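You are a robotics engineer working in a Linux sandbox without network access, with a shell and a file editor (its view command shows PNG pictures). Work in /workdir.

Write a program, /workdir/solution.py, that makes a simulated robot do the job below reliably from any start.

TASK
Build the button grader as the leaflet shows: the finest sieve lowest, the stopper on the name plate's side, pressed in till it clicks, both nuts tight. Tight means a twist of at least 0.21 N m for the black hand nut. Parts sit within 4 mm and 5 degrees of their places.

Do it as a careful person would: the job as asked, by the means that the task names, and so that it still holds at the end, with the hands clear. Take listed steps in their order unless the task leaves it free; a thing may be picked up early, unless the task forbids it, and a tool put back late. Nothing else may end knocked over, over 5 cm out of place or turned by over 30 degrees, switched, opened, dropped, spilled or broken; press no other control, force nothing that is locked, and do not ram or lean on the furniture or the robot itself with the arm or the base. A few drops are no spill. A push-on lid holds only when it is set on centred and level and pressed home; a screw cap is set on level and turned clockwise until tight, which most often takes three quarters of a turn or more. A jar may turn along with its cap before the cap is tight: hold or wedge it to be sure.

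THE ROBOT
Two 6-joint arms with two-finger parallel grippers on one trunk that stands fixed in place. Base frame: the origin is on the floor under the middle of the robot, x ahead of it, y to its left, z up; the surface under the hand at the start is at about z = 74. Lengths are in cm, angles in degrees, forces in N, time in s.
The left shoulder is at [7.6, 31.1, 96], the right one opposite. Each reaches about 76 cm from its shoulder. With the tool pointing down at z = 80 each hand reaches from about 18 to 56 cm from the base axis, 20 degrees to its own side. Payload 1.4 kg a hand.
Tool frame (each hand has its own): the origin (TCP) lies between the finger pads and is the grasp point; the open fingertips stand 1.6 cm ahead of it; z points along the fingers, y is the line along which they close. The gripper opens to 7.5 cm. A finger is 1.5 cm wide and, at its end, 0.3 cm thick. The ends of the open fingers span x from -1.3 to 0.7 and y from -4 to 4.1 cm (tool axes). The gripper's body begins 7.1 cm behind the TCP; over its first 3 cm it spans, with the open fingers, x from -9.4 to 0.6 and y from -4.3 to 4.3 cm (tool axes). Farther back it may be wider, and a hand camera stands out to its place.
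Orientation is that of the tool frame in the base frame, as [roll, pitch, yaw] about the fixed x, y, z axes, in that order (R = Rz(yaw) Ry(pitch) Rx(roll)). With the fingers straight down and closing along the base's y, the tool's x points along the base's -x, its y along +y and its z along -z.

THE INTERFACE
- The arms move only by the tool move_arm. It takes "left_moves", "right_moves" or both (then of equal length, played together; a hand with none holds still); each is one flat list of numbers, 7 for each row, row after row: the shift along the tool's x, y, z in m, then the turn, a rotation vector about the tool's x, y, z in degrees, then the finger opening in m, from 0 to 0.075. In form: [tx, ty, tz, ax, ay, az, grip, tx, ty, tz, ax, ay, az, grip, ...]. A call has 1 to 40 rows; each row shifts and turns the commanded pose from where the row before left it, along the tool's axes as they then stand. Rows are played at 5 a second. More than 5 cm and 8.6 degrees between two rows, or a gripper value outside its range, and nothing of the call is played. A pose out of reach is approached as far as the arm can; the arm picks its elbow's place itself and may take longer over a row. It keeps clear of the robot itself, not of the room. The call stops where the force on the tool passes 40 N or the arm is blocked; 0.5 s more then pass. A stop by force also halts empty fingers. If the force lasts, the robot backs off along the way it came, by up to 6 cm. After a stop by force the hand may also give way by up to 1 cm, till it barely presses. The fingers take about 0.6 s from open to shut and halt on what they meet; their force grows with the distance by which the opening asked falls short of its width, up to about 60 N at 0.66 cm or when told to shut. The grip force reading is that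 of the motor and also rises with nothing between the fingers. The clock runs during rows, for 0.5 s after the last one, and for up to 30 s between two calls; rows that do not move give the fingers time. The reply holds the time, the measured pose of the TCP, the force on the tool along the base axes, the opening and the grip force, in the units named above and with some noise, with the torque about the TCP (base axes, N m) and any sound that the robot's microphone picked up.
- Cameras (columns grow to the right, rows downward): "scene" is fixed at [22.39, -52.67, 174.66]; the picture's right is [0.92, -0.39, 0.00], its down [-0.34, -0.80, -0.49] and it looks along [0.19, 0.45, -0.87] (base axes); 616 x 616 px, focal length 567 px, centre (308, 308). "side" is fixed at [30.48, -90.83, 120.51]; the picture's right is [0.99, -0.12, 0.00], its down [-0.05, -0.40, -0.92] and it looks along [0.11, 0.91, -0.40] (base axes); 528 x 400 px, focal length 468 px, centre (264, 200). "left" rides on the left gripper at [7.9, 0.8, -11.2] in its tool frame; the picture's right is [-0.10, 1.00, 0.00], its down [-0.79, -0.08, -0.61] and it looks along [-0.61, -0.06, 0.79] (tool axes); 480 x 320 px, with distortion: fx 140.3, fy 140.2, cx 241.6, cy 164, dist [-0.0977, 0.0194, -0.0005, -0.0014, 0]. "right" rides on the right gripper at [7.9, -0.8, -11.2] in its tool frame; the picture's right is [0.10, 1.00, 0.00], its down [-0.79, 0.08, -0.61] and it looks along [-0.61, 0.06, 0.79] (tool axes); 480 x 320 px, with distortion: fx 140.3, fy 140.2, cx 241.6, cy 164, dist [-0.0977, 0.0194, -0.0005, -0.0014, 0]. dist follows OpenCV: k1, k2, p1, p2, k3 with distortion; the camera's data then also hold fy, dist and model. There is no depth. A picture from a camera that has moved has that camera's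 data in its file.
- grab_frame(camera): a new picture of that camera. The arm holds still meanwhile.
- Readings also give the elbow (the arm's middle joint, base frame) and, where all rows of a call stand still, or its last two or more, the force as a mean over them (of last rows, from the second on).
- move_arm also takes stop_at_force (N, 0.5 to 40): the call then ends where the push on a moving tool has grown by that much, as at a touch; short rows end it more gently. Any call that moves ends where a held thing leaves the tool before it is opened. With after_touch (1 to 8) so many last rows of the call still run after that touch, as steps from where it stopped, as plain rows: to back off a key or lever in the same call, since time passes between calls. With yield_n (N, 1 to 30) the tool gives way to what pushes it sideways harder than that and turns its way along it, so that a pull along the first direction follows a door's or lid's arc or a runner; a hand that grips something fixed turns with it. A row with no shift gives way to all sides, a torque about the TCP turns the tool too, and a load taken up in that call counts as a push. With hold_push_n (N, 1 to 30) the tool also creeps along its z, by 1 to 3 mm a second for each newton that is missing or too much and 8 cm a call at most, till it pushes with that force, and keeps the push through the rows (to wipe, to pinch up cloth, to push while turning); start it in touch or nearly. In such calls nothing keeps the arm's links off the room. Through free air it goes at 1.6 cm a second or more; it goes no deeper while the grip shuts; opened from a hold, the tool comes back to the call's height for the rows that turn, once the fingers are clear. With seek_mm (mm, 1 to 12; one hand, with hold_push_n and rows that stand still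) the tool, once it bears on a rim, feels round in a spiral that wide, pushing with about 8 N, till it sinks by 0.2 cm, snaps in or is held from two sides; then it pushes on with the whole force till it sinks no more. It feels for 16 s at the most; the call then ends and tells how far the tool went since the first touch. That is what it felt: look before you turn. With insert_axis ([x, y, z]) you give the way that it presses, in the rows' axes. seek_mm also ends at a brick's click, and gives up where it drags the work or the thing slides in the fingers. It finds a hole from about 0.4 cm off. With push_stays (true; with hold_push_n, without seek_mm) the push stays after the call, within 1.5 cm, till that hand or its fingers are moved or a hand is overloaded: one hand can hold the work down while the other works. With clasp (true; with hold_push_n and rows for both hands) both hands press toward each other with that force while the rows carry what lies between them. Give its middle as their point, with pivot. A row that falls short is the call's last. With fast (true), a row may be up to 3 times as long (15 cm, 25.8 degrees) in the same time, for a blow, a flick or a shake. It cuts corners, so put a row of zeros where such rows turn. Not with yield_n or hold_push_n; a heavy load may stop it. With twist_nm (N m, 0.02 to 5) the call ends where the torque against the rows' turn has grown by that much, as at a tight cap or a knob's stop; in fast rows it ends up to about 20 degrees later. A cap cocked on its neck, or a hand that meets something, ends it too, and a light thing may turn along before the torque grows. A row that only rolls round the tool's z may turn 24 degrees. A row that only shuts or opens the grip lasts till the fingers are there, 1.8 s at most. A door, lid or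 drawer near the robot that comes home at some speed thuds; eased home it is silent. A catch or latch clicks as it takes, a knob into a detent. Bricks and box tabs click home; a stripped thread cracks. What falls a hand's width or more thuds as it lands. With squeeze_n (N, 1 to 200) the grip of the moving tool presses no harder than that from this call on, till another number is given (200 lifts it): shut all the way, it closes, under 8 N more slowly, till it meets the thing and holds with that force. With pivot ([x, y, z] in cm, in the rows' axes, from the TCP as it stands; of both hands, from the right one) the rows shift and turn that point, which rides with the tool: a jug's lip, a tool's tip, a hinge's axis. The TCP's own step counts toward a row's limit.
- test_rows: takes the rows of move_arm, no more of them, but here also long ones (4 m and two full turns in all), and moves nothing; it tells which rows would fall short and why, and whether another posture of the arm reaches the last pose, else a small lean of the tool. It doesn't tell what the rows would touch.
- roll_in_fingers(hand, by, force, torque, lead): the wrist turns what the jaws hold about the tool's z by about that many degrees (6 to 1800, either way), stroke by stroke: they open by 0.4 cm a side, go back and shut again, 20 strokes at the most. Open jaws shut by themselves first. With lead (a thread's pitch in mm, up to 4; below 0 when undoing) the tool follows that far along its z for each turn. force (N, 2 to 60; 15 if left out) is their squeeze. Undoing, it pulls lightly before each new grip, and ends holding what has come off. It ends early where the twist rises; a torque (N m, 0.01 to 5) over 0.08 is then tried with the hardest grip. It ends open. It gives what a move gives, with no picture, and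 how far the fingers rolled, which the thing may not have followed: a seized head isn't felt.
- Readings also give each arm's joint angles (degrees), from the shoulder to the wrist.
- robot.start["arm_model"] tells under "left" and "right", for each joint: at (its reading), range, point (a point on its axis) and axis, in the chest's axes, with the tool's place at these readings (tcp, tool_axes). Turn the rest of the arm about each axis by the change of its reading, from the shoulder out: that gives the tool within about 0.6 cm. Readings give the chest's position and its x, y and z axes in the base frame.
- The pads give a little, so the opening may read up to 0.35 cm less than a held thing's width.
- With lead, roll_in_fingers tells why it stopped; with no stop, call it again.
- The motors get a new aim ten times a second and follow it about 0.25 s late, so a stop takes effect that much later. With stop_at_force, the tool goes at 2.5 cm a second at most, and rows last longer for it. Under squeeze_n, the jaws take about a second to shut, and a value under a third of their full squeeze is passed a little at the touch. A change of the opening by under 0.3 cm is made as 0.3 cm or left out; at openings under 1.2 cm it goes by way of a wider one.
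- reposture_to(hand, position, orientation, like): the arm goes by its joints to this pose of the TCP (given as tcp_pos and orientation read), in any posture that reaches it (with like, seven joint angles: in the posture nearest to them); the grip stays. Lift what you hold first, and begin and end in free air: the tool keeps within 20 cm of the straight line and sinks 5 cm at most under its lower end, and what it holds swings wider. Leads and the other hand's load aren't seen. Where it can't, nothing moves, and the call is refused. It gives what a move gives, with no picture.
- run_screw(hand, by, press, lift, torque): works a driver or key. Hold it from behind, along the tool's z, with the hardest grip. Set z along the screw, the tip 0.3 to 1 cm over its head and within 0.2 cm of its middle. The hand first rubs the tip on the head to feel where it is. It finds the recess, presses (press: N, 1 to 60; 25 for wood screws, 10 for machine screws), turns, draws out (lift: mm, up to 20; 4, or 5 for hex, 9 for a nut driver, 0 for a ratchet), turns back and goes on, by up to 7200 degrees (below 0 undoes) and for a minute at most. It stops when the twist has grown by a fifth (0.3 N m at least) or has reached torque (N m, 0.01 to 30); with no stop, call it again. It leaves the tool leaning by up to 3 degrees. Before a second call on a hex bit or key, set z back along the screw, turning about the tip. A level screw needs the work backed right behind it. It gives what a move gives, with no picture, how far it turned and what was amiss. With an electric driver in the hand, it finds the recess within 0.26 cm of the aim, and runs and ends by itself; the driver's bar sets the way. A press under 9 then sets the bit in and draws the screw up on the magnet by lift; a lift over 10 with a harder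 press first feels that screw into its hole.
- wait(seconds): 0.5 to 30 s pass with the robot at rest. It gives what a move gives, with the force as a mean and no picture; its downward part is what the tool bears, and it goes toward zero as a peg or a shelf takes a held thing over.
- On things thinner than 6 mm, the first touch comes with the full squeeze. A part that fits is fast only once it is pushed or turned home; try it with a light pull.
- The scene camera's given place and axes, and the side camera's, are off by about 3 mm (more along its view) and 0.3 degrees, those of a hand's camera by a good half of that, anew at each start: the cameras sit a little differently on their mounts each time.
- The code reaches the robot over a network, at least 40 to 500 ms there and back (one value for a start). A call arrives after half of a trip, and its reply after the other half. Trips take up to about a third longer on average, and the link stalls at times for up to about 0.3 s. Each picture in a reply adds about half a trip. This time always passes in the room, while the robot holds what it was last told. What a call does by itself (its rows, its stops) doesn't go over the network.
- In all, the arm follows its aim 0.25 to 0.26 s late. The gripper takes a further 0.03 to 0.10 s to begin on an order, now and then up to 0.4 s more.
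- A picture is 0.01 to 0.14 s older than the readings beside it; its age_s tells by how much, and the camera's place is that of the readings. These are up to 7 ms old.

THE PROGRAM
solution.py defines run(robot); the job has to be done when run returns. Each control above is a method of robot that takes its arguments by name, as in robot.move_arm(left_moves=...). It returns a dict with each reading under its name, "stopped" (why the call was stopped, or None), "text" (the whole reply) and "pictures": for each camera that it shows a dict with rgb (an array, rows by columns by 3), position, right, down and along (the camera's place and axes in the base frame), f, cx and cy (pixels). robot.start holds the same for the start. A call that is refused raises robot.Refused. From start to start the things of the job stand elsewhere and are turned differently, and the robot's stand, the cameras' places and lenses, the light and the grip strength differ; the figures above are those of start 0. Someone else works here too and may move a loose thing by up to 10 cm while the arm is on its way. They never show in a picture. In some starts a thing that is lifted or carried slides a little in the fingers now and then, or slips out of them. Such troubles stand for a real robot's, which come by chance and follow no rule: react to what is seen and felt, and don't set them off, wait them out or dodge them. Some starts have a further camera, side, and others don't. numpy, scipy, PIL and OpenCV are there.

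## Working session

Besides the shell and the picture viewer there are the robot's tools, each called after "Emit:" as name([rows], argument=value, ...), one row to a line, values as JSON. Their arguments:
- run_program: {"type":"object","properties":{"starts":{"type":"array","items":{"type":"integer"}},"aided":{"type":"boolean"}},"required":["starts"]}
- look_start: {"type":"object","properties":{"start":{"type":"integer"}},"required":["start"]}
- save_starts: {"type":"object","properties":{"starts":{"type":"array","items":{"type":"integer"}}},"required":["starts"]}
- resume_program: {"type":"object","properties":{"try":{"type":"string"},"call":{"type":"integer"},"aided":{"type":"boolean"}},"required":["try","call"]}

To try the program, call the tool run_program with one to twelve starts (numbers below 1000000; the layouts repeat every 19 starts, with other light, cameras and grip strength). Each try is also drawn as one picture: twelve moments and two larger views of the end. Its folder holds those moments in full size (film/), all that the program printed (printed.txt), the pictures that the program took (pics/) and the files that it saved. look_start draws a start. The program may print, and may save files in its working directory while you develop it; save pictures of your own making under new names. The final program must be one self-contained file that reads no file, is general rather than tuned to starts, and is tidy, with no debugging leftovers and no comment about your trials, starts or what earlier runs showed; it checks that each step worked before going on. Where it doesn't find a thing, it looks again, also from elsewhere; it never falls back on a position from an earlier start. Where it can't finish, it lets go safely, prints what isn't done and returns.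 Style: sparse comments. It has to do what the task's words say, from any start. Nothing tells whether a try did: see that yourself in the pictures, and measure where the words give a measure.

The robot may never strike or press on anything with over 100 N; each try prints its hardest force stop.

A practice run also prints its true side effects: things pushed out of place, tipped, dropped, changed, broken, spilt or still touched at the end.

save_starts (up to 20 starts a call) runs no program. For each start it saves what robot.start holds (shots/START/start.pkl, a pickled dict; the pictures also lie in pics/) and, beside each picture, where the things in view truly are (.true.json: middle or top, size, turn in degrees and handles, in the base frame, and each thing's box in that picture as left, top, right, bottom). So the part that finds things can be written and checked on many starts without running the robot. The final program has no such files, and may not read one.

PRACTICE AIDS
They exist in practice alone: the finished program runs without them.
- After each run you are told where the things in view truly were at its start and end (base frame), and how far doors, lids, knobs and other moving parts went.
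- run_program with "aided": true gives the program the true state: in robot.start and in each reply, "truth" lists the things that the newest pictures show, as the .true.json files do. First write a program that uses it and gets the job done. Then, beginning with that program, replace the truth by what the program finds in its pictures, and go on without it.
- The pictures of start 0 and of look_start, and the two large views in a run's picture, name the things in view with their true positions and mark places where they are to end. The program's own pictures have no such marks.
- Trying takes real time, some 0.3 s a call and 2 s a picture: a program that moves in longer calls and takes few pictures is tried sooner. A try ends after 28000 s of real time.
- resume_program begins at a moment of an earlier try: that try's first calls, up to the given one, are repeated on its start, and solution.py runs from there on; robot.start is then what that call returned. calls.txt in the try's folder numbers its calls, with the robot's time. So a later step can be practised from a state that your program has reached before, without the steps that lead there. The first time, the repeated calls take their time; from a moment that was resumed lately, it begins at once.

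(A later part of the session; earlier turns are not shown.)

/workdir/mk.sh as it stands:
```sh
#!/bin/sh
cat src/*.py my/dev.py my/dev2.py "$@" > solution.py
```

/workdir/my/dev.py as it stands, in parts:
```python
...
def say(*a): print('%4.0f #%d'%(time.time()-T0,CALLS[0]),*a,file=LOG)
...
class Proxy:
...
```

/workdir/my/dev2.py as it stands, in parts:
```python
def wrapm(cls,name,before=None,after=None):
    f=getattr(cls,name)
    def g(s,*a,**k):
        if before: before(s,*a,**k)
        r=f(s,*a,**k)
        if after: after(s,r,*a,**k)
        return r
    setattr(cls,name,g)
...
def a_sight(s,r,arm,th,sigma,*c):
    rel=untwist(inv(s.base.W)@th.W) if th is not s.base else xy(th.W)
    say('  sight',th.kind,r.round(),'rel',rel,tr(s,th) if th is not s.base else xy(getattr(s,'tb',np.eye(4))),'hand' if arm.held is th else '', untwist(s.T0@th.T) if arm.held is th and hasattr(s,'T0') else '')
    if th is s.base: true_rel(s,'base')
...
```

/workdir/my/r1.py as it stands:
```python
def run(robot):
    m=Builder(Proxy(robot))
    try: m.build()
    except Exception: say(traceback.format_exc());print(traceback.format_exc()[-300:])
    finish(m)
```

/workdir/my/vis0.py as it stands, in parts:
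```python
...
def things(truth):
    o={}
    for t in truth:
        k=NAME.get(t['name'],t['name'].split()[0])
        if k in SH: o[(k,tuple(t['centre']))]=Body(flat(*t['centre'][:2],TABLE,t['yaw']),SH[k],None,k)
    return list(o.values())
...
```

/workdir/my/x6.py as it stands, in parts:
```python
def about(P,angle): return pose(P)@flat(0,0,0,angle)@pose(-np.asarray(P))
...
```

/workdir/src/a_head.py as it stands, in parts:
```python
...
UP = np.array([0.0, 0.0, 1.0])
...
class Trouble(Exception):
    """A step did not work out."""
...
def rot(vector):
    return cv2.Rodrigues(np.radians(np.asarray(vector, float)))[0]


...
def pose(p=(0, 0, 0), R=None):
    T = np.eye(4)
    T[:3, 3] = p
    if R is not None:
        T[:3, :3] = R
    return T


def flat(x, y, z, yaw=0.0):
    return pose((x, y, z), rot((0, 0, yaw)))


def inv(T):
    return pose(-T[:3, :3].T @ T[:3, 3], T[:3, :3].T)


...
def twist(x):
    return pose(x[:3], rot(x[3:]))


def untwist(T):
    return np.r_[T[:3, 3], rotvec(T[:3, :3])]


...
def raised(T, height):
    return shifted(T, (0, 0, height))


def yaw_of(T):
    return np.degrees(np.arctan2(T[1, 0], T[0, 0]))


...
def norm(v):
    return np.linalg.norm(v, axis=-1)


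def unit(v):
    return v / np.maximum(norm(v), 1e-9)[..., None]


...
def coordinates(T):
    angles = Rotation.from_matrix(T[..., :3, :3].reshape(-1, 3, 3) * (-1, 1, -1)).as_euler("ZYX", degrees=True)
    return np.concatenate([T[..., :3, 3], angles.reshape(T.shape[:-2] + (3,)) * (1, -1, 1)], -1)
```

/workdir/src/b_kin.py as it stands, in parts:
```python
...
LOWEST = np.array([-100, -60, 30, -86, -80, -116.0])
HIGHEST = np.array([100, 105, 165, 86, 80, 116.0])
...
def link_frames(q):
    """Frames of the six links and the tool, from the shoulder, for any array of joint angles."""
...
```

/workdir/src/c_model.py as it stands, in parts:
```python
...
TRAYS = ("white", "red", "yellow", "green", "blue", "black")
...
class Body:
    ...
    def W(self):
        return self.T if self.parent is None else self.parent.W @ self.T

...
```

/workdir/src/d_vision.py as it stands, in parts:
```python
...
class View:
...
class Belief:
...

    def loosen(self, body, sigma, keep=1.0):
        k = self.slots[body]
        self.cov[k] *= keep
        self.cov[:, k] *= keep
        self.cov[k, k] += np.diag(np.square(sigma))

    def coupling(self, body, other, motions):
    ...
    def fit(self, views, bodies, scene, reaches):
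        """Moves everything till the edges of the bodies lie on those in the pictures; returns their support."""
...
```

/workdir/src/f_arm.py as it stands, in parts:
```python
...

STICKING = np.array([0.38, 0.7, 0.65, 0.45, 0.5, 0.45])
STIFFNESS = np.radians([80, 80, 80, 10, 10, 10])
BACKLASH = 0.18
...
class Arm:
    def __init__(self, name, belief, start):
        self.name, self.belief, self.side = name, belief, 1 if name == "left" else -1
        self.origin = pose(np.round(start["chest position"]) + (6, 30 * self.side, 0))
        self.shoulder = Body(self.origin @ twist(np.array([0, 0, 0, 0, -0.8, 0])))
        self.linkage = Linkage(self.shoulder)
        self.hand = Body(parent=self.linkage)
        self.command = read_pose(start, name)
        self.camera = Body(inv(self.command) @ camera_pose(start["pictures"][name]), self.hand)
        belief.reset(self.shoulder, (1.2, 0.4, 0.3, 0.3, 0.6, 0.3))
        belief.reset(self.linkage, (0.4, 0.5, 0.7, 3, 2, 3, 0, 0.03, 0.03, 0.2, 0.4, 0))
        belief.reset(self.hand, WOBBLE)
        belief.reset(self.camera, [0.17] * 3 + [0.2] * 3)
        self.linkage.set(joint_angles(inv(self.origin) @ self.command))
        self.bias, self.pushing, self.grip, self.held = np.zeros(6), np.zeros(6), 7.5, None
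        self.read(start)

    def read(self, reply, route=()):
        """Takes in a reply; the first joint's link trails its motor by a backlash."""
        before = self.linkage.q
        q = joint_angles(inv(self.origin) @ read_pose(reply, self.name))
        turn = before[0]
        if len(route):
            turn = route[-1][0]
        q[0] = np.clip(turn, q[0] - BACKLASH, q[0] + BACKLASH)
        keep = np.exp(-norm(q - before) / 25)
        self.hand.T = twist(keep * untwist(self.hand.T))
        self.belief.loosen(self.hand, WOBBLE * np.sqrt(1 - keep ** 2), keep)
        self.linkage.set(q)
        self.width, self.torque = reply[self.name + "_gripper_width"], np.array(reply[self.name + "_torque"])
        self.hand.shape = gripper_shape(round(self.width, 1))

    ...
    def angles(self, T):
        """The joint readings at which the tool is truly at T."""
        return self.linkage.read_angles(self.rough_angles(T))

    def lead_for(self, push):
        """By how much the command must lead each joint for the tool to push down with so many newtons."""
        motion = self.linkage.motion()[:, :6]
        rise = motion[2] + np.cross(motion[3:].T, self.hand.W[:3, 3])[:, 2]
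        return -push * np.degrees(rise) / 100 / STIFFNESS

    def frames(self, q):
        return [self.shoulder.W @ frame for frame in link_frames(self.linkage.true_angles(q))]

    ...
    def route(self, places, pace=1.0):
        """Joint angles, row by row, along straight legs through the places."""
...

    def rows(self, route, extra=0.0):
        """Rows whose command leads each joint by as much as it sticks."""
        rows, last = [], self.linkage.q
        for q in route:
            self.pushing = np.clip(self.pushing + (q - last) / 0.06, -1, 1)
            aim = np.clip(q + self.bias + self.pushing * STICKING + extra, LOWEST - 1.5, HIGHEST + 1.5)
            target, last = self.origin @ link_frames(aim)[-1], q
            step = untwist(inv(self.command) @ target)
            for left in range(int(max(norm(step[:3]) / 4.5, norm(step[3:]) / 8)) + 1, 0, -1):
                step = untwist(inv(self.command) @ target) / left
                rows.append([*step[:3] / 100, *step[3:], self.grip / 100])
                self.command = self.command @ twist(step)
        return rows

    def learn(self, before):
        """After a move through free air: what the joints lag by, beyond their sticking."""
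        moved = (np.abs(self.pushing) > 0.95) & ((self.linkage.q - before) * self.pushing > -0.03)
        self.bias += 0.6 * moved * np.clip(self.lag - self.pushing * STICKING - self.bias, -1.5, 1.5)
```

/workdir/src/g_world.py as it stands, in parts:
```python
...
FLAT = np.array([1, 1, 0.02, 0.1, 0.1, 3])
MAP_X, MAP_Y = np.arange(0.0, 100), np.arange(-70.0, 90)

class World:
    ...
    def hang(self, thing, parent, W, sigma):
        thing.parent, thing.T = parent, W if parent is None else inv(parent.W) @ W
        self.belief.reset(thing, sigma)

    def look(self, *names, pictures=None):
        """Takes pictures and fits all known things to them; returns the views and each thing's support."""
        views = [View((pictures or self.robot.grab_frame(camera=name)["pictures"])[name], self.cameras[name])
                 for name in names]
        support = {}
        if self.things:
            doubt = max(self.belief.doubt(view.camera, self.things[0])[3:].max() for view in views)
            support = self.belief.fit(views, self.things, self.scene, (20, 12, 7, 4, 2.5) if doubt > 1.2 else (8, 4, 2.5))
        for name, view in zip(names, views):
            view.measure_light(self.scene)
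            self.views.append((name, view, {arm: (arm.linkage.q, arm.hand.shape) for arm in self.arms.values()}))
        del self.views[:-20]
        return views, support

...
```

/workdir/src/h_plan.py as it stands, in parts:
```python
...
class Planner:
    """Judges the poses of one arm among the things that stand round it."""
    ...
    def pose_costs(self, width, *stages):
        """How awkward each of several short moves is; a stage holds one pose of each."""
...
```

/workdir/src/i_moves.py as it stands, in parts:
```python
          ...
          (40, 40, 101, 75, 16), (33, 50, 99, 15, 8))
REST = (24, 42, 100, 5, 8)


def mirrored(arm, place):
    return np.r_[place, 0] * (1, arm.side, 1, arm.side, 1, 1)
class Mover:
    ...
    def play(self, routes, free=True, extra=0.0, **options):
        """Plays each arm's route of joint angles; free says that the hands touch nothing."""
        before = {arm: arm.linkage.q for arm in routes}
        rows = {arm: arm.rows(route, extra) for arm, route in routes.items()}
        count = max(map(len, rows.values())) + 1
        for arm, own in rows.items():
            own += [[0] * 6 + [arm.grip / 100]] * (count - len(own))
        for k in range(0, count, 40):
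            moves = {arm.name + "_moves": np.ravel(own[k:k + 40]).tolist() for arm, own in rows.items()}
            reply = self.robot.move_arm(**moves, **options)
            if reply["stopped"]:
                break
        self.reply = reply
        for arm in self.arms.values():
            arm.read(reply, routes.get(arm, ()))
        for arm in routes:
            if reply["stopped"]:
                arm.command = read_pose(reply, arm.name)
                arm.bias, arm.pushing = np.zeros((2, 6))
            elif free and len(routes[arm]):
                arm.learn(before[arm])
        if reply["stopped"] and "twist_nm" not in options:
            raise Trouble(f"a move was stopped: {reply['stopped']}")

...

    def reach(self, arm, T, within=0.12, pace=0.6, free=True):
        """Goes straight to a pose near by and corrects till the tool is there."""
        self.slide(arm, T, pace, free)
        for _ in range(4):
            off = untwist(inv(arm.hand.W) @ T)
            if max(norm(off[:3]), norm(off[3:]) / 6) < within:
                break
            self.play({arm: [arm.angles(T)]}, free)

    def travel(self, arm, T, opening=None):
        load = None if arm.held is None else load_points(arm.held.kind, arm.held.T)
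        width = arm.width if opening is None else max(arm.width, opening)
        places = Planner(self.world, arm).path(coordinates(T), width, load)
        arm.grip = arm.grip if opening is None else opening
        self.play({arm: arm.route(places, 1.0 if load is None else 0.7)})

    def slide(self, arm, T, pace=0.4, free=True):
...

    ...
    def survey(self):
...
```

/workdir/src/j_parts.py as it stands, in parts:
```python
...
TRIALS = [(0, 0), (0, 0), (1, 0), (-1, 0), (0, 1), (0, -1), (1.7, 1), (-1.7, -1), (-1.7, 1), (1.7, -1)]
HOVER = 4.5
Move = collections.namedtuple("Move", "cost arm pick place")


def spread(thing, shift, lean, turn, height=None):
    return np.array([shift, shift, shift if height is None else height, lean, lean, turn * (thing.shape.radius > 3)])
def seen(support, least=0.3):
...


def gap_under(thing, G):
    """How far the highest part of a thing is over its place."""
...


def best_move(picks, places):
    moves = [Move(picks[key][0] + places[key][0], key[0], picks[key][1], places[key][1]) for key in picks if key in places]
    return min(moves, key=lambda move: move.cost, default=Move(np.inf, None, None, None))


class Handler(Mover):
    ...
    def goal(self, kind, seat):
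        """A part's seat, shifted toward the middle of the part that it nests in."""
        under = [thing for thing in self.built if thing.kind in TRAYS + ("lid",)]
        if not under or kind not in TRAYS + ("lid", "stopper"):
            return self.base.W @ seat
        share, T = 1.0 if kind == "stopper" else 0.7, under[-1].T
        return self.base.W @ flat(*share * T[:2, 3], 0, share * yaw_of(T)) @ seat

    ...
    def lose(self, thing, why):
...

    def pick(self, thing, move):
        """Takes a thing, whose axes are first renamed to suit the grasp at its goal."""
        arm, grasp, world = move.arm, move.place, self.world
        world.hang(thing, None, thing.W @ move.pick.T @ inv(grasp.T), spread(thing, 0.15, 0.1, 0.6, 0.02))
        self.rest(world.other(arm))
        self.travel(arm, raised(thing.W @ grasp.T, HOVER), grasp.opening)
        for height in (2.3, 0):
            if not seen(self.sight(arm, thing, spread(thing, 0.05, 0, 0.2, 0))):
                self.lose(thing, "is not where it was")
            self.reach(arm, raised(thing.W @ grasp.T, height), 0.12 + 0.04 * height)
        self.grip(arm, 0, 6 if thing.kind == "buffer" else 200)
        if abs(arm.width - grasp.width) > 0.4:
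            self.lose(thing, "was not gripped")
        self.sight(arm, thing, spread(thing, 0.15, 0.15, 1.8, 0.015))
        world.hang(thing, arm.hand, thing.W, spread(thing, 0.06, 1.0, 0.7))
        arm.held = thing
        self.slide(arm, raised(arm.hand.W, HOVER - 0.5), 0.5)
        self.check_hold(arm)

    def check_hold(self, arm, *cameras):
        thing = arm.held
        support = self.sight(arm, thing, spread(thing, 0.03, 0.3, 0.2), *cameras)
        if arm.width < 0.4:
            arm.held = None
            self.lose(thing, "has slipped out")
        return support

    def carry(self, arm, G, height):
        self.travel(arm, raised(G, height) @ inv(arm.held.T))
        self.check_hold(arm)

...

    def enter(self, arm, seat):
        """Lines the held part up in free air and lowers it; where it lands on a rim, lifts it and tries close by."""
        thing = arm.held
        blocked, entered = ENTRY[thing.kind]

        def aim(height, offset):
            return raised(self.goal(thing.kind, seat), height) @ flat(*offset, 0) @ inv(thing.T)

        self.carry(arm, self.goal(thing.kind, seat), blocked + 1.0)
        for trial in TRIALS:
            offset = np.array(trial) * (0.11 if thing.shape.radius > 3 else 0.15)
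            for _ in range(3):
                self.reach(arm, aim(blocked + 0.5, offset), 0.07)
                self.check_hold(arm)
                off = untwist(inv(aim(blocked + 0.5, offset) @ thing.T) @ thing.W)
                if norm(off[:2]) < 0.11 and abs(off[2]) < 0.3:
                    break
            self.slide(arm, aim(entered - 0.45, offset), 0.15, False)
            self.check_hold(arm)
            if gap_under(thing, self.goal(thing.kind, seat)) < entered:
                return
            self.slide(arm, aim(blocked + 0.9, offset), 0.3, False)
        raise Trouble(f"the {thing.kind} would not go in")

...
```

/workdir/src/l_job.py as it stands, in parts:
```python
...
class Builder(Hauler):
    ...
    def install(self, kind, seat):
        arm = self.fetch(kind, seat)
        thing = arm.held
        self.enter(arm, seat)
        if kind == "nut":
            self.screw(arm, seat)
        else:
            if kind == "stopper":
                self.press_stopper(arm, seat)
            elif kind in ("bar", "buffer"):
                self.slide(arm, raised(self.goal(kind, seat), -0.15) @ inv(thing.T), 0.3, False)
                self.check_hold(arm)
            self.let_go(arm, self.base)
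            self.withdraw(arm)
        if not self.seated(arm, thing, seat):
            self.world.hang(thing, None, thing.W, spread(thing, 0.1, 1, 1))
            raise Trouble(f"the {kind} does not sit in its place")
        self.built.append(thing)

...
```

View /workdir/my/p2.png

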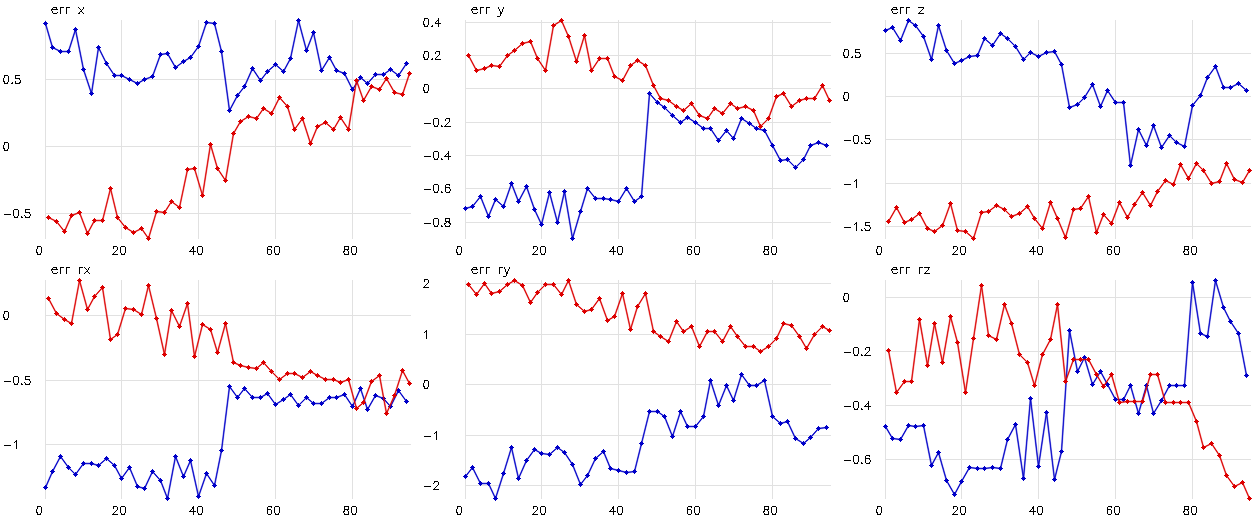

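```bash
cd /workdir && cp -r src my/src_ctx3 && python3 - <<'EOF'
import re
def sub(f,a,b,n=1):
    s=open(f).read();assert s.count(a)>=1,(f,a);open(f,'w').write(s.replace(a,b) if n==0 else s.replace(a,b,n))
f='src/f_arm.py'
sub(f,'STICKING = np.array([0.38, 0.7, 0.65, 0.45, 0.5, 0.45])\n','STICKING = np.array([0.42, 0.65, 0.5, 0.38, 0.35, 0.36])\nJITTER = np.array([0.1, 0.18, 0.24, 0.2, 0.14, 0.12])\nJOINT_SETS = np.array(list(itertools.product((0, 1), repeat=6)))\n')
sub(f,'''        self.bias, self.pushing, self.grip, self.held = np.zeros(6), np.zeros(6), 7.5, None
''','''        self.pushing, self.grip, self.held = np.zeros(6), 7.5, None
        self.forget()
''')
sub(f,'''        keep = np.exp(-norm(q - before) / 25)
''','''        keep = np.exp(-norm(q - before) / 25 - 0.1 * (len(route) > 0))
''')
s=open(f).read()
a=s.index('    def lead_for');b=s.index('    def frames')
s=s[:a]+'''    def jacobian(self, point):
        """Shift of a point that rides on the tool, and turn, for a degree of each joint."""
        motion = self.linkage.motion()[:, :6]
        return np.vstack([motion[:3] + np.cross(motion[3:].T, point).T, np.degrees(motion[3:])])

    def lead_for(self, force):
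        """By how much the command must lead each joint for the tool to push with this force."""
        return np.degrees(force @ self.jacobian(self.hand.W[:3, 3])[:3]) / 100 / STIFFNESS

    def trim(self, T, weights):
        """Joint angles that come near T by moving only the joints that gain more than they jitter, and the error now."""
        J = self.jacobian((self.held or self.hand).W[:3, 3]) * np.array(weights)[:, None]
        error = J @ (self.angles(T) - self.linkage.q)
        some = J * JOINT_SETS[:, None]
        steps = np.linalg.solve(some.transpose(0, 2, 1) @ some + 5e-4 * np.eye(6), (error @ some)[..., None])[..., 0]
        cost = norm(steps @ J.T - error) ** 2 + 5e-4 * norm(steps) ** 2 + JOINT_SETS @ (norm(J.T) * JITTER) ** 2
        return self.linkage.q + steps[cost.argmin()], norm(error)

'''+s[b:]
a=s.index('    def rows')
s=s[:a]+'''    def rows(self, route, extra=0.0):
        """Rows whose command leads each joint by as much as it sticks; a joint that is to stay is not led."""
        rows, last, self.pushing = [], self.linkage.q, np.zeros(6)
        for q in route:
            self.pushing = np.clip(self.pushing + (q - last) / 0.12, -1, 1)
            aim = np.clip(q + self.lead[:, 0] + self.pushing * self.lead[:, 1] + extra, LOWEST - 1.5, HIGHEST + 1.5)
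            target, last = self.origin @ link_frames(aim)[-1], q
            step = untwist(inv(self.command) @ target)
            for left in range(int(max(norm(step[:3]) / 4.5, norm(step[3:]) / 8)) + 1, 0, -1):
                step = untwist(inv(self.command) @ target) / left
                rows.append([*step[:3] / 100, *step[3:], self.grip / 100])
                self.command = self.command @ twist(step)
        return rows

    def forget(self):
        """The lead that each joint needs has a steady part and one against the way it moves."""
        self.lead, self.lead_cov = np.c_[np.zeros(6), STICKING], np.zeros((6, 2, 2))
        self.unsettle(3, 0.7)

    def unsettle(self, steady, sticking=0.0):
        self.lead_cov += np.diag([steady, sticking]) ** 2 * JITTER[:, None, None] ** 2

    def learn(self, before):
        """After a move through free air: a Kalman step on the leads."""
        moved = self.linkage.q - before
        self.unsettle(min(0.3 + 0.05 * norm(moved), 2.5), min(0.08 + 0.01 * norm(moved), 0.5))
        way = np.where(np.abs(self.pushing) > 0.95, self.pushing * (moved * self.pushing > -0.05),
                       np.sign(moved) * (np.abs(moved) > 0.25) * (norm(moved) < 3))
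        shown = np.c_[np.abs(way), way]
        link = np.einsum("jab,jb->ja", self.lead_cov, shown)
        gain = link / ((link * shown).sum(1) + JITTER ** 2)[:, None]
        self.lead += gain * np.clip(self.lag - (self.lead * shown).sum(1), -1.5, 1.5)[:, None]
        self.lead_cov -= gain[:, :, None] * link[:, None]
        self.lead[:, 1] = np.clip(self.lead[:, 1], 0.5 * STICKING, 1.7 * STICKING)
'''
open(f,'w').write(s)

f='src/i_moves.py'
sub(f,'''                arm.bias, arm.pushing = np.zeros((2, 6))
''','''                arm.forget()
''')
s=open(f).read()
a=s.index('    def reach');b=s.index('    def travel')
s=s[:a]+'''    def reach(self, arm, T, within=0.15, weights=(1, 1, 0.7, 0.08, 0.08, 0.1)):
        """Goes straight to a pose near by and corrects till the tool is there."""
        if arm.trim(T, weights)[1] > 0.8:
            self.slide(arm, T, 0.6)
        for _ in range(5):
            q, error = arm.trim(T, weights)
            if error < within or np.allclose(q, arm.linkage.q):
                break
            self.play({arm: [q]})

'''+s[b:]
open(f,'w').write(s)

f='src/d_vision.py'
sub(f,'''    def loosen(self, body, sigma, keep=1.0):
        k = self.slots[body]
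        self.cov[k] *= keep
        self.cov[:, k] *= keep
        self.cov[k, k] += np.diag(np.square(sigma))
''','''    def loosen(self, body, sigma, keep=1.0, about=None):
        """Adds doubt along and about the body's axes, or those of another body."""
        k, ways = self.slots[body], np.diag(sigma)
        if about:
            ways = np.linalg.solve(body.motion(), about.motion()) @ ways
        self.cov[k] *= keep
        self.cov[:, k] *= keep
        self.cov[k, k] += ways @ ways.T
''')
EOF
grep -n "bias\|STICKING" src/*.py my/dev*.py | cut -c1-150; grep -n "sight white\|sight red\|sight yellow" runs/015_start16/log.txt | cut -c1-190 | head -40
```

```text
src/f_arm.py:5:STICKING = np.array([0.42, 0.65, 0.5, 0.38, 0.35, 0.36])
src/f_arm.py:137:        self.lead, self.lead_cov = np.c_[np.zeros(6), STICKING], np.zeros((6, 2, 2))
src/f_arm.py:154:        self.lead[:, 1] = np.clip(self.lead[:, 1], 0.5 * STICKING, 1.7 * STICKING)
my/dev2.py:27:wrapm(Builder,'turn',None,lambda s,r,a,n,g,x,y,*p,**k:k.get('free') or say('  turn %.0f %.0f'%(x,y),a.torque,'lag',a.lag-a.bias,'h %.2f'
4:  95 #32   sight white [365. 280.] rel [-40.64  12.61   0.05   0.23   0.1  111.  ] TRUE [-40.39  12.52   0.  ] 111.0 0  
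5:  97 #34   sight white [359. 257.] rel [-40.64  12.59   0.06   0.2    0.08 110.98] TRUE [-40.39  12.52   0.  ] 111.0 0  
7:  99 #38   sight white [325. 236.] rel [-40.58  12.58   0.06   0.09  -0.   110.7 ] TRUE [-40.39  12.52   0.  ] 111.0 0  
8: 101 #40   sight white [323. 208.] rel [-40.45  12.15   2.95  -0.84   0.58 110.41] TRUE [-40.2   12.11   2.8 ] 110.0 1 hand [-0.1   0.03  0.02  0.01  0.1  -0.11]
10: 121 #43   sight white [264. 198.] rel [ 0.22 -0.15  5.23 -0.01  0.34  0.22] TRUE [ 0.29 -0.21  5.1 ] 0.0 0 hand [-0.04  0.02  0.01  0.09 -0.    0.04]
11: 124 #47   sight white [222. 165.] rel [-0.05  0.05  4.21 -0.05 -0.06  0.01] TRUE [-0.1  0.   4.2] 0.0 0 hand [-0.05  0.03  0.    0.07 -0.04  0.03]
12: 126 #49   sight white [209. 149.] rel [ 0.14  0.35  3.73  0.89 -0.15  0.08] TRUE [0.11 0.3  3.7 ] 0.0 1 hand [-0.05  0.03  0.02  0.24 -0.04  0.07]
13: 131 #56   sight white [222. 164.] rel [-0.05  0.12  4.35  0.12  0.15  0.24] TRUE [-0.1  0.1  4.3] 0.0 0 hand [-0.05  0.03  0.01  0.17 -0.04  0.02]
14: 135 #62   sight white [224. 168.] rel [ 0.01 -0.06  4.24 -0.08  0.01 -0.43] TRUE [-0.  -0.1  4.2] 0.0 0 hand [-0.05  0.03  0.01  0.14 -0.01 -0.04]
15: 137 #64   sight white [222. 167.] rel [ 0.09  0.12  3.69  0.46 -0.19 -0.01] TRUE [0.1 0.1 3.7] 0.0 0 hand [-0.06  0.02  0.03  0.22  0.04 -0.06]
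16: 141 #71   sight white [242. 185.] rel [ 0.13  0.27  4.44  0.52 -0.06  0.22] TRUE [0.11 0.2  4.4 ] 0.0 0 hand [-0.03  0.03  0.01  0.34 -0.03  0.07]
17: 146 #77   sight white [226. 174.] rel [ 0.11 -0.01  4.11 -0.11 -0.01  0.01] TRUE [ 0.1 -0.   4.1] 0.0 0 hand [-0.04  0.03  0.01  0.25  0.    0.04]
18: 148 #79   sight white [226. 193.] rel [ 0.09 -0.    3.34 -0.03  0.07 -0.04] TRUE [ 0.1 -0.   3.3] 0.0 0 hand [-0.06  0.03  0.01  0.18  0.04 -0.03]
22: 151 #83   sight white [274. 222.] rel [ 0.11 -0.01  3.32  0.14 -0.17 -0.02] TRUE [ 0.1 -0.   3.3] 0.0 0  
26: 157 #86   sight red [365. 331.] rel [ 21.71   3.59  -0.    -0.12   0.14 -81.54] TRUE [21.64  3.65  0.  ] -81.0 0  
27: 158 #88   sight red [353. 318.] rel [ 21.7    3.61  -0.    -0.07   0.15 -81.51] TRUE [21.64  3.65  0.  ] -81.0 0  
29: 161 #92   sight red [323. 292.] rel [ 21.81   3.61   0.     0.09   0.08 -81.66] TRUE [21.74  3.64  0.  ] -82.0 0  
30: 164 #94   sight red [323. 286.] rel [ 21.96   3.34   3.29   0.05  -0.89 -82.19] TRUE [21.93  3.34  3.3 ] -82.0 1 hand [-0.03  0.08  0.13  0.52 -0.02 -0.01]
32: 179 #97   sight red [262. 135.] rel [ 0.21 -0.04  7.35 -0.64  0.68 -0.01] TRUE [ 0.2  -0.01  7.  ] 0.0 1 hand [0.03 0.06 0.04 0.17 1.09 0.06]
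33: 182 #102   sight red [274. 187.] rel [ 0.04 -0.01  6.67 -0.8  -0.47  0.33] TRUE [-0.   0.   6.5] 0.0 1 hand [ 0.    0.01 -0.12 -0.63  0.78  0.41]
34: 185 #104   sight red [273. 242.] rel [ 0.09  0.03  5.99  0.03 -0.41 -0.1 ] TRUE [ 0.1 -0.   5.9] 0.0 1 hand [ 0.05  0.03 -0.17 -0.55  0.3   0.34]
38: 188 #108   sight red [307. 268.] rel [ 0.03  0.09  5.78  0.19  0.06 -0.53] TRUE [-0.   0.   5.8] 0.0 0  
42: 193 #111   sight yellow [358. 336.] rel [-24.01 -13.51   0.02   0.    -0.02  40.52] TRUE [-23.89 -13.67   0.  ] -49.0 0  
43: 195 #113   sight yellow [355. 319.] rel [-24.03 -13.49   0.02   0.    -0.01  40.47] TRUE [-23.89 -13.67   0.  ] -49.0 0  
45: 198 #117   sight yellow [322. 296.] rel [-24.02 -13.52   0.02   0.02   0.04  40.54] TRUE [-23.89 -13.67   0.  ] -49.0 0  
46: 200 #119   sight yellow [322. 299.] rel [-23.98 -13.5    4.08  -0.4   -0.54  40.83] TRUE [-23.99 -13.57   4.  ] -49.0 1 hand [ 0.05  0.04  0.02 -0.04  0.06 -0.16]
48: 208 #121   sight yellow [284. 231.] rel [ 0.13  0.02  9.65 -0.5   0.22 -0.56] TRUE [ 0.2  -0.01  9.7 ] -90.0 0 hand [ 0.04  0.03  0.03 -0.23  0.11 -0.24]
49: 212 #127   sight yellow [276. 246.] rel [-0.23  0.09  8.92  0.07  0.43 -0.14] TRUE [-0.2   0.01  8.9 ] -90.0 1 hand [ 0.03  0.02  0.03 -0.26  0.18 -0.33]
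50: 216 #133   sight yellow [282. 244.] rel [ 0.12  0.25  9.37  0.17 -0.31 -0.24] TRUE [0.11 0.2  9.4 ] -90.0 1 hand [ 0.01  0.01  0.04 -0.36  0.21 -0.34]
51: 220 #139   sight yellow [282. 233.] rel [-0.18 -0.27  9.24 -0.58  0.61 -0.33] TRUE [-0.11 -0.3   9.2 ] -90.0 1 hand [ 0.01  0.    0.05 -0.4   0.25 -0.3 ]
52: 223 #141   sight yellow [282. 245.] rel [ 0.23  0.23  8.75  0.22 -0.48 -0.65] TRUE [0.21 0.19 8.8 ] -90.0 1 hand [ 0.01  0.01  0.05 -0.47  0.2  -0.31]
53: 227 #148   sight yellow [279. 237.] rel [-0.04  0.14  9.28  0.06  0.11 -0.27] TRUE [0.  0.1 9.3] -90.0 0 hand [ 0.01  0.01  0.04 -0.47  0.18 -0.34]
54: 232 #154   sight yellow [284. 243.] rel [ 0.12  0.12  9.46  0.13 -0.01 -0.5 ] TRUE [ 0.2  -0.01  9.5 ] -90.0 1 hand [ 0.01  0.01  0.04 -0.51  0.19 -0.36]
55: 235 #156   sight yellow [283. 247.] rel [ 0.06  0.19  8.57  0.38 -0.13 -0.27] TRUE [0.1 0.1 8.6] -90.0 1 hand [-0.    0.01  0.06 -0.48  0.22 -0.37]
56: 240 #163   sight yellow [282. 241.] rel [-0.05  0.09  9.43 -0.14  0.22  0.05] TRUE [0.  0.1 9.4] -90.0 0 hand [-0.01  0.01  0.06 -0.47  0.22 -0.42]
57: 244 #169   sight yellow [294. 260.] rel [ 0.31  0.12  9.59  0.22 -0.17 -0.34] TRUE [0.4  0.09 9.6 ] -90.0 1 hand [ 0.02  0.01  0.05 -0.39  0.16 -0.36]
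58: 248 #175   sight yellow [282. 243.] rel [ 0.28  0.4   9.43  0.43 -0.34 -0.36] TRUE [0.31 0.39 9.4 ] -90.0 1 hand [ 0.01  0.01  0.04 -0.44  0.19 -0.31]
59: 250 #177   sight yellow [288. 255.] rel [ 0.34  0.2   8.72 -0.02 -0.46 -0.4 ] TRUE [0.41 0.19 8.8 ] -90.0 1 hand [ 0.01  0.01  0.05 -0.48  0.12 -0.35]
60: 254 #182   sight yellow [284. 244.] rel [ 0.04 -0.    9.31 -0.09 -0.04 -0.34] TRUE [ 0.1 -0.1  9.2] -90.0 0 hand [ 0.01  0.01  0.04 -0.53  0.12 -0.39]
61: 258 #188   sight yellow [277. 228.] rel [-0.15  0.1   9.14  0.12  0.11 -0.36] TRUE [-0.1  0.   9. ] -90.0 0 hand [ 0.01  0.01  0.05 -0.49  0.14 -0.43]
```

```bash
cd /workdir && cat my/w1.py my/tab.py; grep stack runs/016_start16/log.txt | cut -c1-150 | awk 'NR%3==1' | head -12; python3 my/tab.py | cut -c1-230
```

```text
exec(open('/workdir/my/off.py').read())
for k in range(19):
    m=truth_builder(k);w=m.world;P=grid(MAP_X,MAP_Y,TABLE);b=m.base.W
    w.table=np.minimum(P[...,0]-min(t.W[0,3] for t in w.things)+3,b[0,3]+18-P[...,0])
    for kind,seat in SEATS[:6]:
        th=w.all(kind)[0];w.hang(th,m.base,m.base.W@seat,FLAT);m.built.append(th)
    t0=time.time();p,way=m.plan_pulls([])
    print(k,way[0].round(),way[-1].round(),m.top_cost(way[[0,-1]]).round(1),PULLS[p].round().astype(int).tolist(),[t.kind for t in m.loose if len(p) and intrusion(way[1:],apply(t.W,t.shape.points)).max()>-1.2],'%.1fs'%(time.time()-t0))
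import json,glob
for i in range(19):
    T={}
    for f in glob.glob(f'shots/{i}/pics/*.true.json'):
        for t in json.load(open(f))['things']:
            T[(t['name'],tuple(t['centre']))]=t
    print(i,' | '.join(f"{n.split()[0] if 'sieve' in n else n.split()[-1]} {c[0]:.0f},{c[1]:.0f},{t['yaw']:.0f}" for (n,c),t in sorted(T.items())))
    keys=set(k for t in T.values() for k in t)
print(keys)
 193 #297 stack [48.7, 4.8, 86.4] -88.0 0 [ 0.1 -0. ] [ 0.1 -0. ] [ 0.1 -0. ] [-0.  -0.1] [ 0.1 -0.1] [ 34.53 -19.82]
 221 #313 stack [47.4, 5.0, 86.4] -81.0 0 [ 0.1  -0.02] [0.02 0.1 ] [-0.  0.] [-0.  0.] [-0.1   0.02] [ 32.26 -22.62] [-1.43 -0.98  0.62 -0.36 -2.18 -
 246 #333 stack [46.9, 5.0, 86.4] -78.0 0 [0.12 0.08] [0.02 0.1 ] [0. 0.] [-0.1   0.02] [-0.17  0.14] [ 31.13 -23.79] [-0.64 -0.91  0.84  0.53 -0.52 -
 265 #342 stack [46.7, 5.0, 86.4] -77.0 0 [0.02 0.1 ] [0.02 0.1 ] [0.02 0.1 ] [-0.1   0.02] [-0.19  0.04] [ 30.76 -24.14] [-3.42  0.51  0.73  0.89 -5.
 294 #363 stack [45.6, 3.4, 86.4] -85.0 0 [ 0.1  -0.01] [0.01 0.1 ] [0. 0.] [-0.1   0.01] [-0.19  0.12] [ 32.32 -18.39] [-1.09 -1.09  1.12 -0.49 -3.2 
 314 #375 stack [44.3, 0.9, 86.4] -92.0 0 [-0.   0.1] [-0.1  0.1] [-0.1  0.1] [-0.2   0.09] [-0.31  0.19] [ 31.78 -13.1 ]
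0 nut 33,-12,-123 | nut 49,-21,-140 | black 44,-6,-91 | blue 47,54,-122 | bar 30,26,91 | base 49,15,-84 | green 73,-22,113 | stopper 33,-23,-157 | red 61,-7,95 | buffer 31,-3,49 | buffer 38,-40,-65 | pan 64,55,103 | lid 61,34,-94 
1 nut 21,-26,179 | nut 22,-32,153 | black 27,-14,165 | blue 36,56,83 | bar 23,7,112 | base 45,9,177 | green 36,-29,170 | stopper 38,-8,22 | red 50,-8,109 | buffer 32,-39,179 | buffer 50,-24,158 | pan 55,48,-120 | lid 49,26,-66 | y
2 nut 21,15,-172 | nut 24,-18,116 | black 28,-5,-74 | blue 31,53,104 | bar 27,16,-86 | base 43,13,-172 | green 41,-29,-178 | stopper 18,-2,82 | red 47,-4,-98 | buffer 40,-18,-171 | buffer 62,-10,-121 | pan 48,64,-179 | lid 50,39,7
3 nut 27,-30,-136 | nut 35,-28,30 | black 37,-16,-11 | blue 34,47,167 | bar 30,11,-63 | base 46,6,-90 | green 57,-39,-39 | stopper 40,-47,-104 | red 59,-16,171 | buffer 33,-34,17 | buffer 41,-27,-148 | pan 60,42,-62 | lid 60,26,-8
4 nut 35,-13,-110 | nut 46,-32,-115 | black 47,-21,-90 | blue 43,38,-107 | bar 40,2,-67 | base 58,-1,-100 | green 65,-45,11 | stopper 42,-42,-173 | red 66,-23,92 | buffer 40,-30,104 | buffer 45,-12,99 | pan 68,40,-123 | lid 64,21,
5 nut 52,-16,-37 | nut 73,-25,9 | black 36,-13,-1 | blue 38,56,172 | bar 36,18,-81 | base 53,17,-91 | green 47,-30,-161 | stopper 51,-1,-151 | red 63,-6,-106 | buffer 31,-23,-87 | buffer 38,-1,-131 | pan 76,49,-130 | lid 60,39,-85
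6 nut 38,-22,4 | nut 39,-30,-170 | black 47,-11,-88 | blue 40,51,-67 | bar 44,11,-90 | base 60,10,39 | green 54,-37,13 | stopper 37,8,-19 | red 65,-16,-109 | buffer 42,-42,48 | buffer 48,-22,13 | pan 57,53,156 | lid 69,36,-161 | y
7 nut 33,6,8 | nut 57,-32,16 | black 36,-8,-30 | blue 45,48,-3 | bar 32,23,-97 | base 53,6,-95 | green 72,-32,110 | stopper 38,13,-122 | red 46,-27,-113 | buffer 43,-46,180 | buffer 64,-18,89 | pan 74,45,-162 | lid 59,32,-92 | yel
8 nut 46,-21,-126 | nut 50,-15,136 | black 31,-4,-45 | blue 35,70,-81 | bar 52,20,99 | base 39,20,-95 | green 34,-31,25 | leaflet 72,15,-92 | stopper 23,-20,-101 | red 50,-2,-116 | buffer 19,-0,-107 | buffer 24,-30,131 | pan 54,61
9 nut 43,-36,149 | nut 56,-3,-99 | black 33,-7,-85 | blue 28,54,-54 | bar 25,17,136 | base 44,14,-83 | green 56,-25,-144 | stopper 22,1,156 | red 47,-7,-89 | buffer 21,-15,-85 | buffer 33,6,12 | pan 61,54,-43 | lid 49,36,-100 | ye
10 nut 36,-27,-95 | nut 46,-42,-90 | black 37,-15,-114 | blue 44,48,-77 | bar 34,11,-118 | base 60,8,-95 | green 58,-32,-78 | stopper 47,10,-133 | red 59,-14,165 | buffer 31,-40,-143 | buffer 42,-47,77 | pan 67,46,137 | lid 60,29,
11 nut 28,-2,113 | nut 53,-2,53 | black 39,-13,11 | blue 47,48,-103 | bar 37,9,85 | base 54,10,179 | green 53,-28,-90 | stopper 43,-35,-125 | red 64,-6,73 | buffer 43,-24,-83 | buffer 61,-42,83 | pan 64,48,-68 | lid 62,27,-94 | ye
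12 nut 34,-31,110 | nut 46,-38,54 | black 40,-19,-102 | blue 37,43,70 | bar 31,0,-99 | base 49,6,-83 | green 61,-34,-139 | stopper 65,3,-9 | red 61,-18,0 | buffer 34,-36,-12 | buffer 52,-46,-98 | pan 56,46,11 | lid 57,28,-78 | yel
13 nut 32,-41,-7 | nut 52,-19,-16 | black 35,-12,-103 | blue 40,55,-123 | bar 35,12,98 | base 50,11,-91 | green 70,-27,-112 | stopper 37,-30,-23 | red 63,-11,171 | buffer 45,-23,-23 | buffer 50,-39,-145 | pan 61,56,-24 | lid 60,34
14 nut 44,-31,62 | nut 47,-42,-134 | black 36,-19,-41 | blue 45,45,-10 | bar 34,10,-74 | base 52,6,-91 | green 67,-40,-103 | stopper 37,-5,-168 | red 62,-14,83 | buffer 31,-45,53 | buffer 51,-26,136 | pan 63,45,-40 | lid 57,26,-99
15 nut 42,-42,101 | nut 51,-41,18 | black 34,-12,-82 | blue 42,49,72 | bar 36,14,-131 | base 53,8,-94 | green 65,-34,77 | stopper 36,-38,-153 | red 50,-14,-64 | buffer 35,-25,-20 | buffer 64,-5,171 | pan 58,50,86 | lid 58,32,-106 
16 nut 30,-30,27 | nut 38,-26,-111 | black 37,-16,-96 | blue 32,50,-20 | bar 32,5,94 | base 49,5,-88 | green 53,-38,-32 | stopper 35,-38,153 | red 53,-17,-169 | buffer 25,-13,52 | buffer 41,-49,-178 | pan 60,46,23 | lid 53,26,-101
17 nut 20,10,1 | nut 22,-21,147 | black 34,-9,-91 | blue 34,56,35 | bar 30,13,-104 | base 48,15,87 | green 53,-23,-127 | stopper 40,-28,136 | red 49,-7,7 | buffer 39,-22,76 | buffer 40,-34,32 | pan 52,56,-69 | lid 42,36,-103 | yel
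18 nut 33,-14,-165 | nut 43,-31,123 | black 43,-18,-93 | blue 36,43,-157 | bar 34,5,-71 | base 49,4,-97 | green 63,-33,-111 | stopper 30,-23,78 | red 58,-18,-85 | buffer 30,-30,154 | buffer 61,-44,168 | pan 57,50,-112 | lid 61,32,
{'foot_top_z', 'yaw', 'box', 'size', 'tilt', 'centre', 'name'}
```

```bash
cd /workdir && python3 - <<'EOF'
def sub(f,a,b):
    s=open(f).read();assert s.count(a)==1,(f,a,s.count(a));open(f,'w').write(s.replace(a,b))
def cut(f,a,b,new):
    s=open(f).read();i=s.index(a);j=s.index(b,i) if b else len(s);open(f,'w').write(s[:i]+new+s[j:])
f='src/g_world.py'
cut(f,'    def look(','        for name, view in zip','''    def look(self, *names):
        """Takes pictures and fits all known things to them; returns the views and each thing's support."""
        views = [View(self.robot.grab_frame(camera=name)["pictures"][name], self.cameras[name]) for name in names]
        support = {}
        if self.things:
            doubt = max(self.belief.doubt(view.camera, self.things[0])[3:].max() for view in views)
            support = self.belief.fit(views, self.things, self.scene, WIDE if doubt > 1.2 else NARROW)
''')
sub(f,'MAP_X, MAP_Y =','WIDE, NARROW = (20, 12, 7, 4, 2.5), (8, 4, 2.5)\nMAP_X, MAP_Y =')
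f='src/j_parts.py'
sub(f,'HOVER = 4.5\n','''HOVER = 4.5
CORNERS = np.array([(1, 1), (1, -1), (-1, 1), (-1, -1)])
# How a held thing may give in the fingers, along and about the tool's axes.
SLIDE = np.array([0.1, 0.03, 0.1, 0.3, 1.5, 0.3])
''')
sub(f,'def best_move(','''def tipped(corner, offset, height, lean):
    """A tray or lid over its seat with one corner of its foot lowest, and shifted toward that corner."""
    pivot, axis = np.r_[4.8 * corner, 0], unit(np.cross(UP, np.r_[corner, 0]))
    return pose(pivot + np.r_[offset * corner, height], rot(lean * axis)) @ pose(-pivot)


def best_move(''')
cut(f,'    def check_hold','    def carry','''    def check_hold(self, arm, share=1.0):
        """Measures how the held thing lies in the fingers."""
        thing, world = arm.held, self.world
        if arm.width < 0.4:
            arm.held = None
            self.lose(thing, "has slipped out")
        self.belief.loosen(thing, share * SLIDE, about=arm.hand)
        views, support = world.look(arm.name)
        if not seen(support[thing], 0.55):
            self.belief.loosen(thing, 3 * SLIDE, about=arm.hand)
            support = self.belief.fit(views, world.things, world.scene, WIDE)
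        return support[thing]

''')
sub(f,'''        arm.held = thing
''','''        arm.held = thing
        arm.unsettle(2)
''')
sub(f,'''        arm.held = None
        self.world.hang(thing, parent''','''        arm.held = None
        arm.unsettle(2)
        self.world.hang(thing, parent''')
sub(f,'    def enter(','''    def nest(self, arm, seat):
        """Dips one corner of a tray or lid into the opening, draws it against both walls, and lays it level."""
        thing = arm.held

        def aim(*tip):
            return self.goal(thing.kind, seat) @ tipped(corner, *tip) @ inv(thing.T)

        self.carry(arm, self.goal(thing.kind, seat), 2.0)
        G, tried = self.goal(thing.kind, seat), np.zeros(4)
        for _ in range(6):
            stages = [np.array([G @ tipped(corner, *tip) @ inv(thing.T) for corner in CORNERS])
                      for tip in ((-0.3, 1.2, 4.5), (0.25, 0.1, 4.5))]
            costs = np.minimum(Planner(self.world, arm).pose_costs(arm.width, *stages), 30)
            k = np.argmin(costs + tried + 5 * CORNERS @ (inv(self.base.W) @ G)[:2, 3])
            corner, tried[k] = CORNERS[k], tried[k] + 3
            for _ in range(3):
                self.reach(arm, aim(-0.35, 1.1, 4.5))
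                self.check_hold(arm, 0.3)
                if arm.trim(aim(-0.35, 1.1, 4.5), EVEN)[1] < 0.25:
                    break
            self.slide(arm, aim(-0.35, 0.0, 4.5), 0.15, False)
            way = [aim(*tip) for tip in ((0.25, 0.0, 4.5), (0.25, -0.15, 2), (0.2, -0.25, 0), (0, -0.2, 0))]
            self.play({arm: arm.route(np.repeat(coordinates(np.array(way)), 2, 0), 0.15)}, False)
            self.check_hold(arm)
            if gap_under(thing, self.goal(thing.kind, seat)) < 0.3:
                return
            self.slide(arm, raised(arm.hand.W, 1.4), 0.3)
        raise Trouble(f"the {thing.kind} would not go in")

    def enter(''')
sub(f,'''share, T = 1.0 if kind == "stopper" else 0.7, under[-1].T
        return self.base.W @ flat(*share * T[:2, 3], 0, share * yaw_of(T)) @ seat''','''T = under[-1].T
        return self.base.W @ flat(*T[:2, 3], 0, 0.6 * yaw_of(T)) @ seat''')
f='src/i_moves.py'
sub(f,'weights=(1, 1, 0.7, 0.08, 0.08, 0.1))','weights=EVEN)')
sub(f,'REST = (24, 42, 100, 5, 8)\n','REST = (24, 42, 100, 5, 8)\n# What errors in x, y, z and about them count for.\nEVEN = (1, 1, 0.7, 0.08, 0.08, 0.1)\n')
f='src/l_job.py'
sub(f,'        self.enter(arm, seat)\n','        (self.nest if kind in TRAYS + ("lid",) else self.enter)(arm, seat)\n')
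f='my/dev2.py'
sub(f,'a.lag-a.bias','a.lag-a.lead[:,0]')
cut(f,'KP=[]',None,'''wrapm(Handler,'check_hold',None,lambda s,r,arm,*a:a_sight(s,r,arm,arm.held,0))
wrapm(Handler,'nest',lambda s,a,W:say('nest'),lambda s,r,a,W:say('nested'))
def b_reach(s,*a,**k): s.c0=CALLS[0]
def a_reach(s,r,arm,T,*a,**k): say('    reach',CALLS[0]-s.c0,'err',(arm.hand.W-T)[:3,3],'lead',*arm.lead.T)
wrapm(Mover,'reach',b_reach,a_reach)
''')
open('my/r1.py','w').write('''def run(robot):
    m=Builder(Proxy(robot))
    try:
        m.survey()
        while len(m.built)<6: m.step()
    except Exception: say(traceback.format_exc());print(traceback.format_exc()[-300:])
''')
EOF
./mk.sh my/r1.py
```

```text
(no output)
```

Emit:
run_program(starts=[7], aided=true)

```text
start 7: the program ran to its end; ended at 188 s after 89 calls; force stops 0; side effects: gr pan is still touched; picture: runs/023_start7/film.png
truly, at the start (base frame, cm): grader base middle [53.4, 6.1, 86.4], turned -95.0 degrees; white catch pan middle [74.3, 44.9, 75.5], turned -162.0 degrees; red sieve middle [45.9, -27.4, 75.5], turned -113.0 degrees; yellow sieve middle [42.8, 28.0, 75.5], turned -88.0 degrees; green sieve middle [71.6, -32.3, 75.5], turned 110.0 degrees; blue sieve middle [45.1, 47.7, 75.5], turned -3.0 degrees; black sieve middle [35.7, -8.0, 75.5], turned -30.0 degrees; wooden lid middle [58.7, 31.8, 75.5], turned -92.0 degrees; cross bar middle [31.7, 22.8, 74.6], turned -97.0 degrees; rubber buffer middle [43.4, -45.6, 74.5], turned 180.0 degrees; rubber buffer middle [64.2, -18.0, 74.5], turned 89.0 degrees; orange stopper middle [38.5, 13.2, 75.1], turned -122.0 degrees; black hand nut middle [33.4, 5.9, 74.8], turned 8.0 degrees; black hand nut middle [57.3, -32.1, 74.8], turned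 16.0 degrees
truly, at the end (base frame, cm): grader base middle [53.4, 6.1, 86.4], turned -95.0 degrees; white catch pan middle [53.6, 6.1, 80.6], turned 177.0 degrees; red sieve middle [45.9, -27.4, 75.5], turned -113.0 degrees; yellow sieve middle [42.8, 28.0, 75.5], turned -88.0 degrees; green sieve middle [71.6, -32.3, 75.5], turned 110.0 degrees; blue sieve middle [45.1, 47.7, 75.5], turned -3.0 degrees; black sieve middle [35.7, -8.0, 75.5], turned -30.0 degrees; wooden lid middle [58.7, 31.8, 75.5], turned -92.0 degrees; cross bar middle [31.7, 22.8, 74.6], turned -97.0 degrees; rubber buffer middle [43.4, -45.6, 74.5], turned 180.0 degrees; rubber buffer middle [64.2, -18.0, 74.5], turned 89.0 degrees; orange stopper middle [38.5, 13.2, 75.1], turned -122.0 degrees; black hand nut middle [33.4, 5.9, 74.8], turned 8.0 degrees; black hand nut middle [57.3, -32.1, 74.8], turned 16.0 degrees; leaflet middle [81.1, 7.7, 87.3], turned -76.0 degrees
,) else self.enter)(arm, seat)
    ~~~~~~~~~~~~~~~~~~~~~~~~~~~~~~~~~~~~~~~~~~~~~~~~~~~~~~~^^^^^^^^^^^
  File "solution.py", line 1748, in g
    r=f(s,*a,**k)
  File "solution.py", line 1368, in nest
    raise Trouble(f"the {thing.kind} would not go in")
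<run_path>.Trouble: the white would not go in
```

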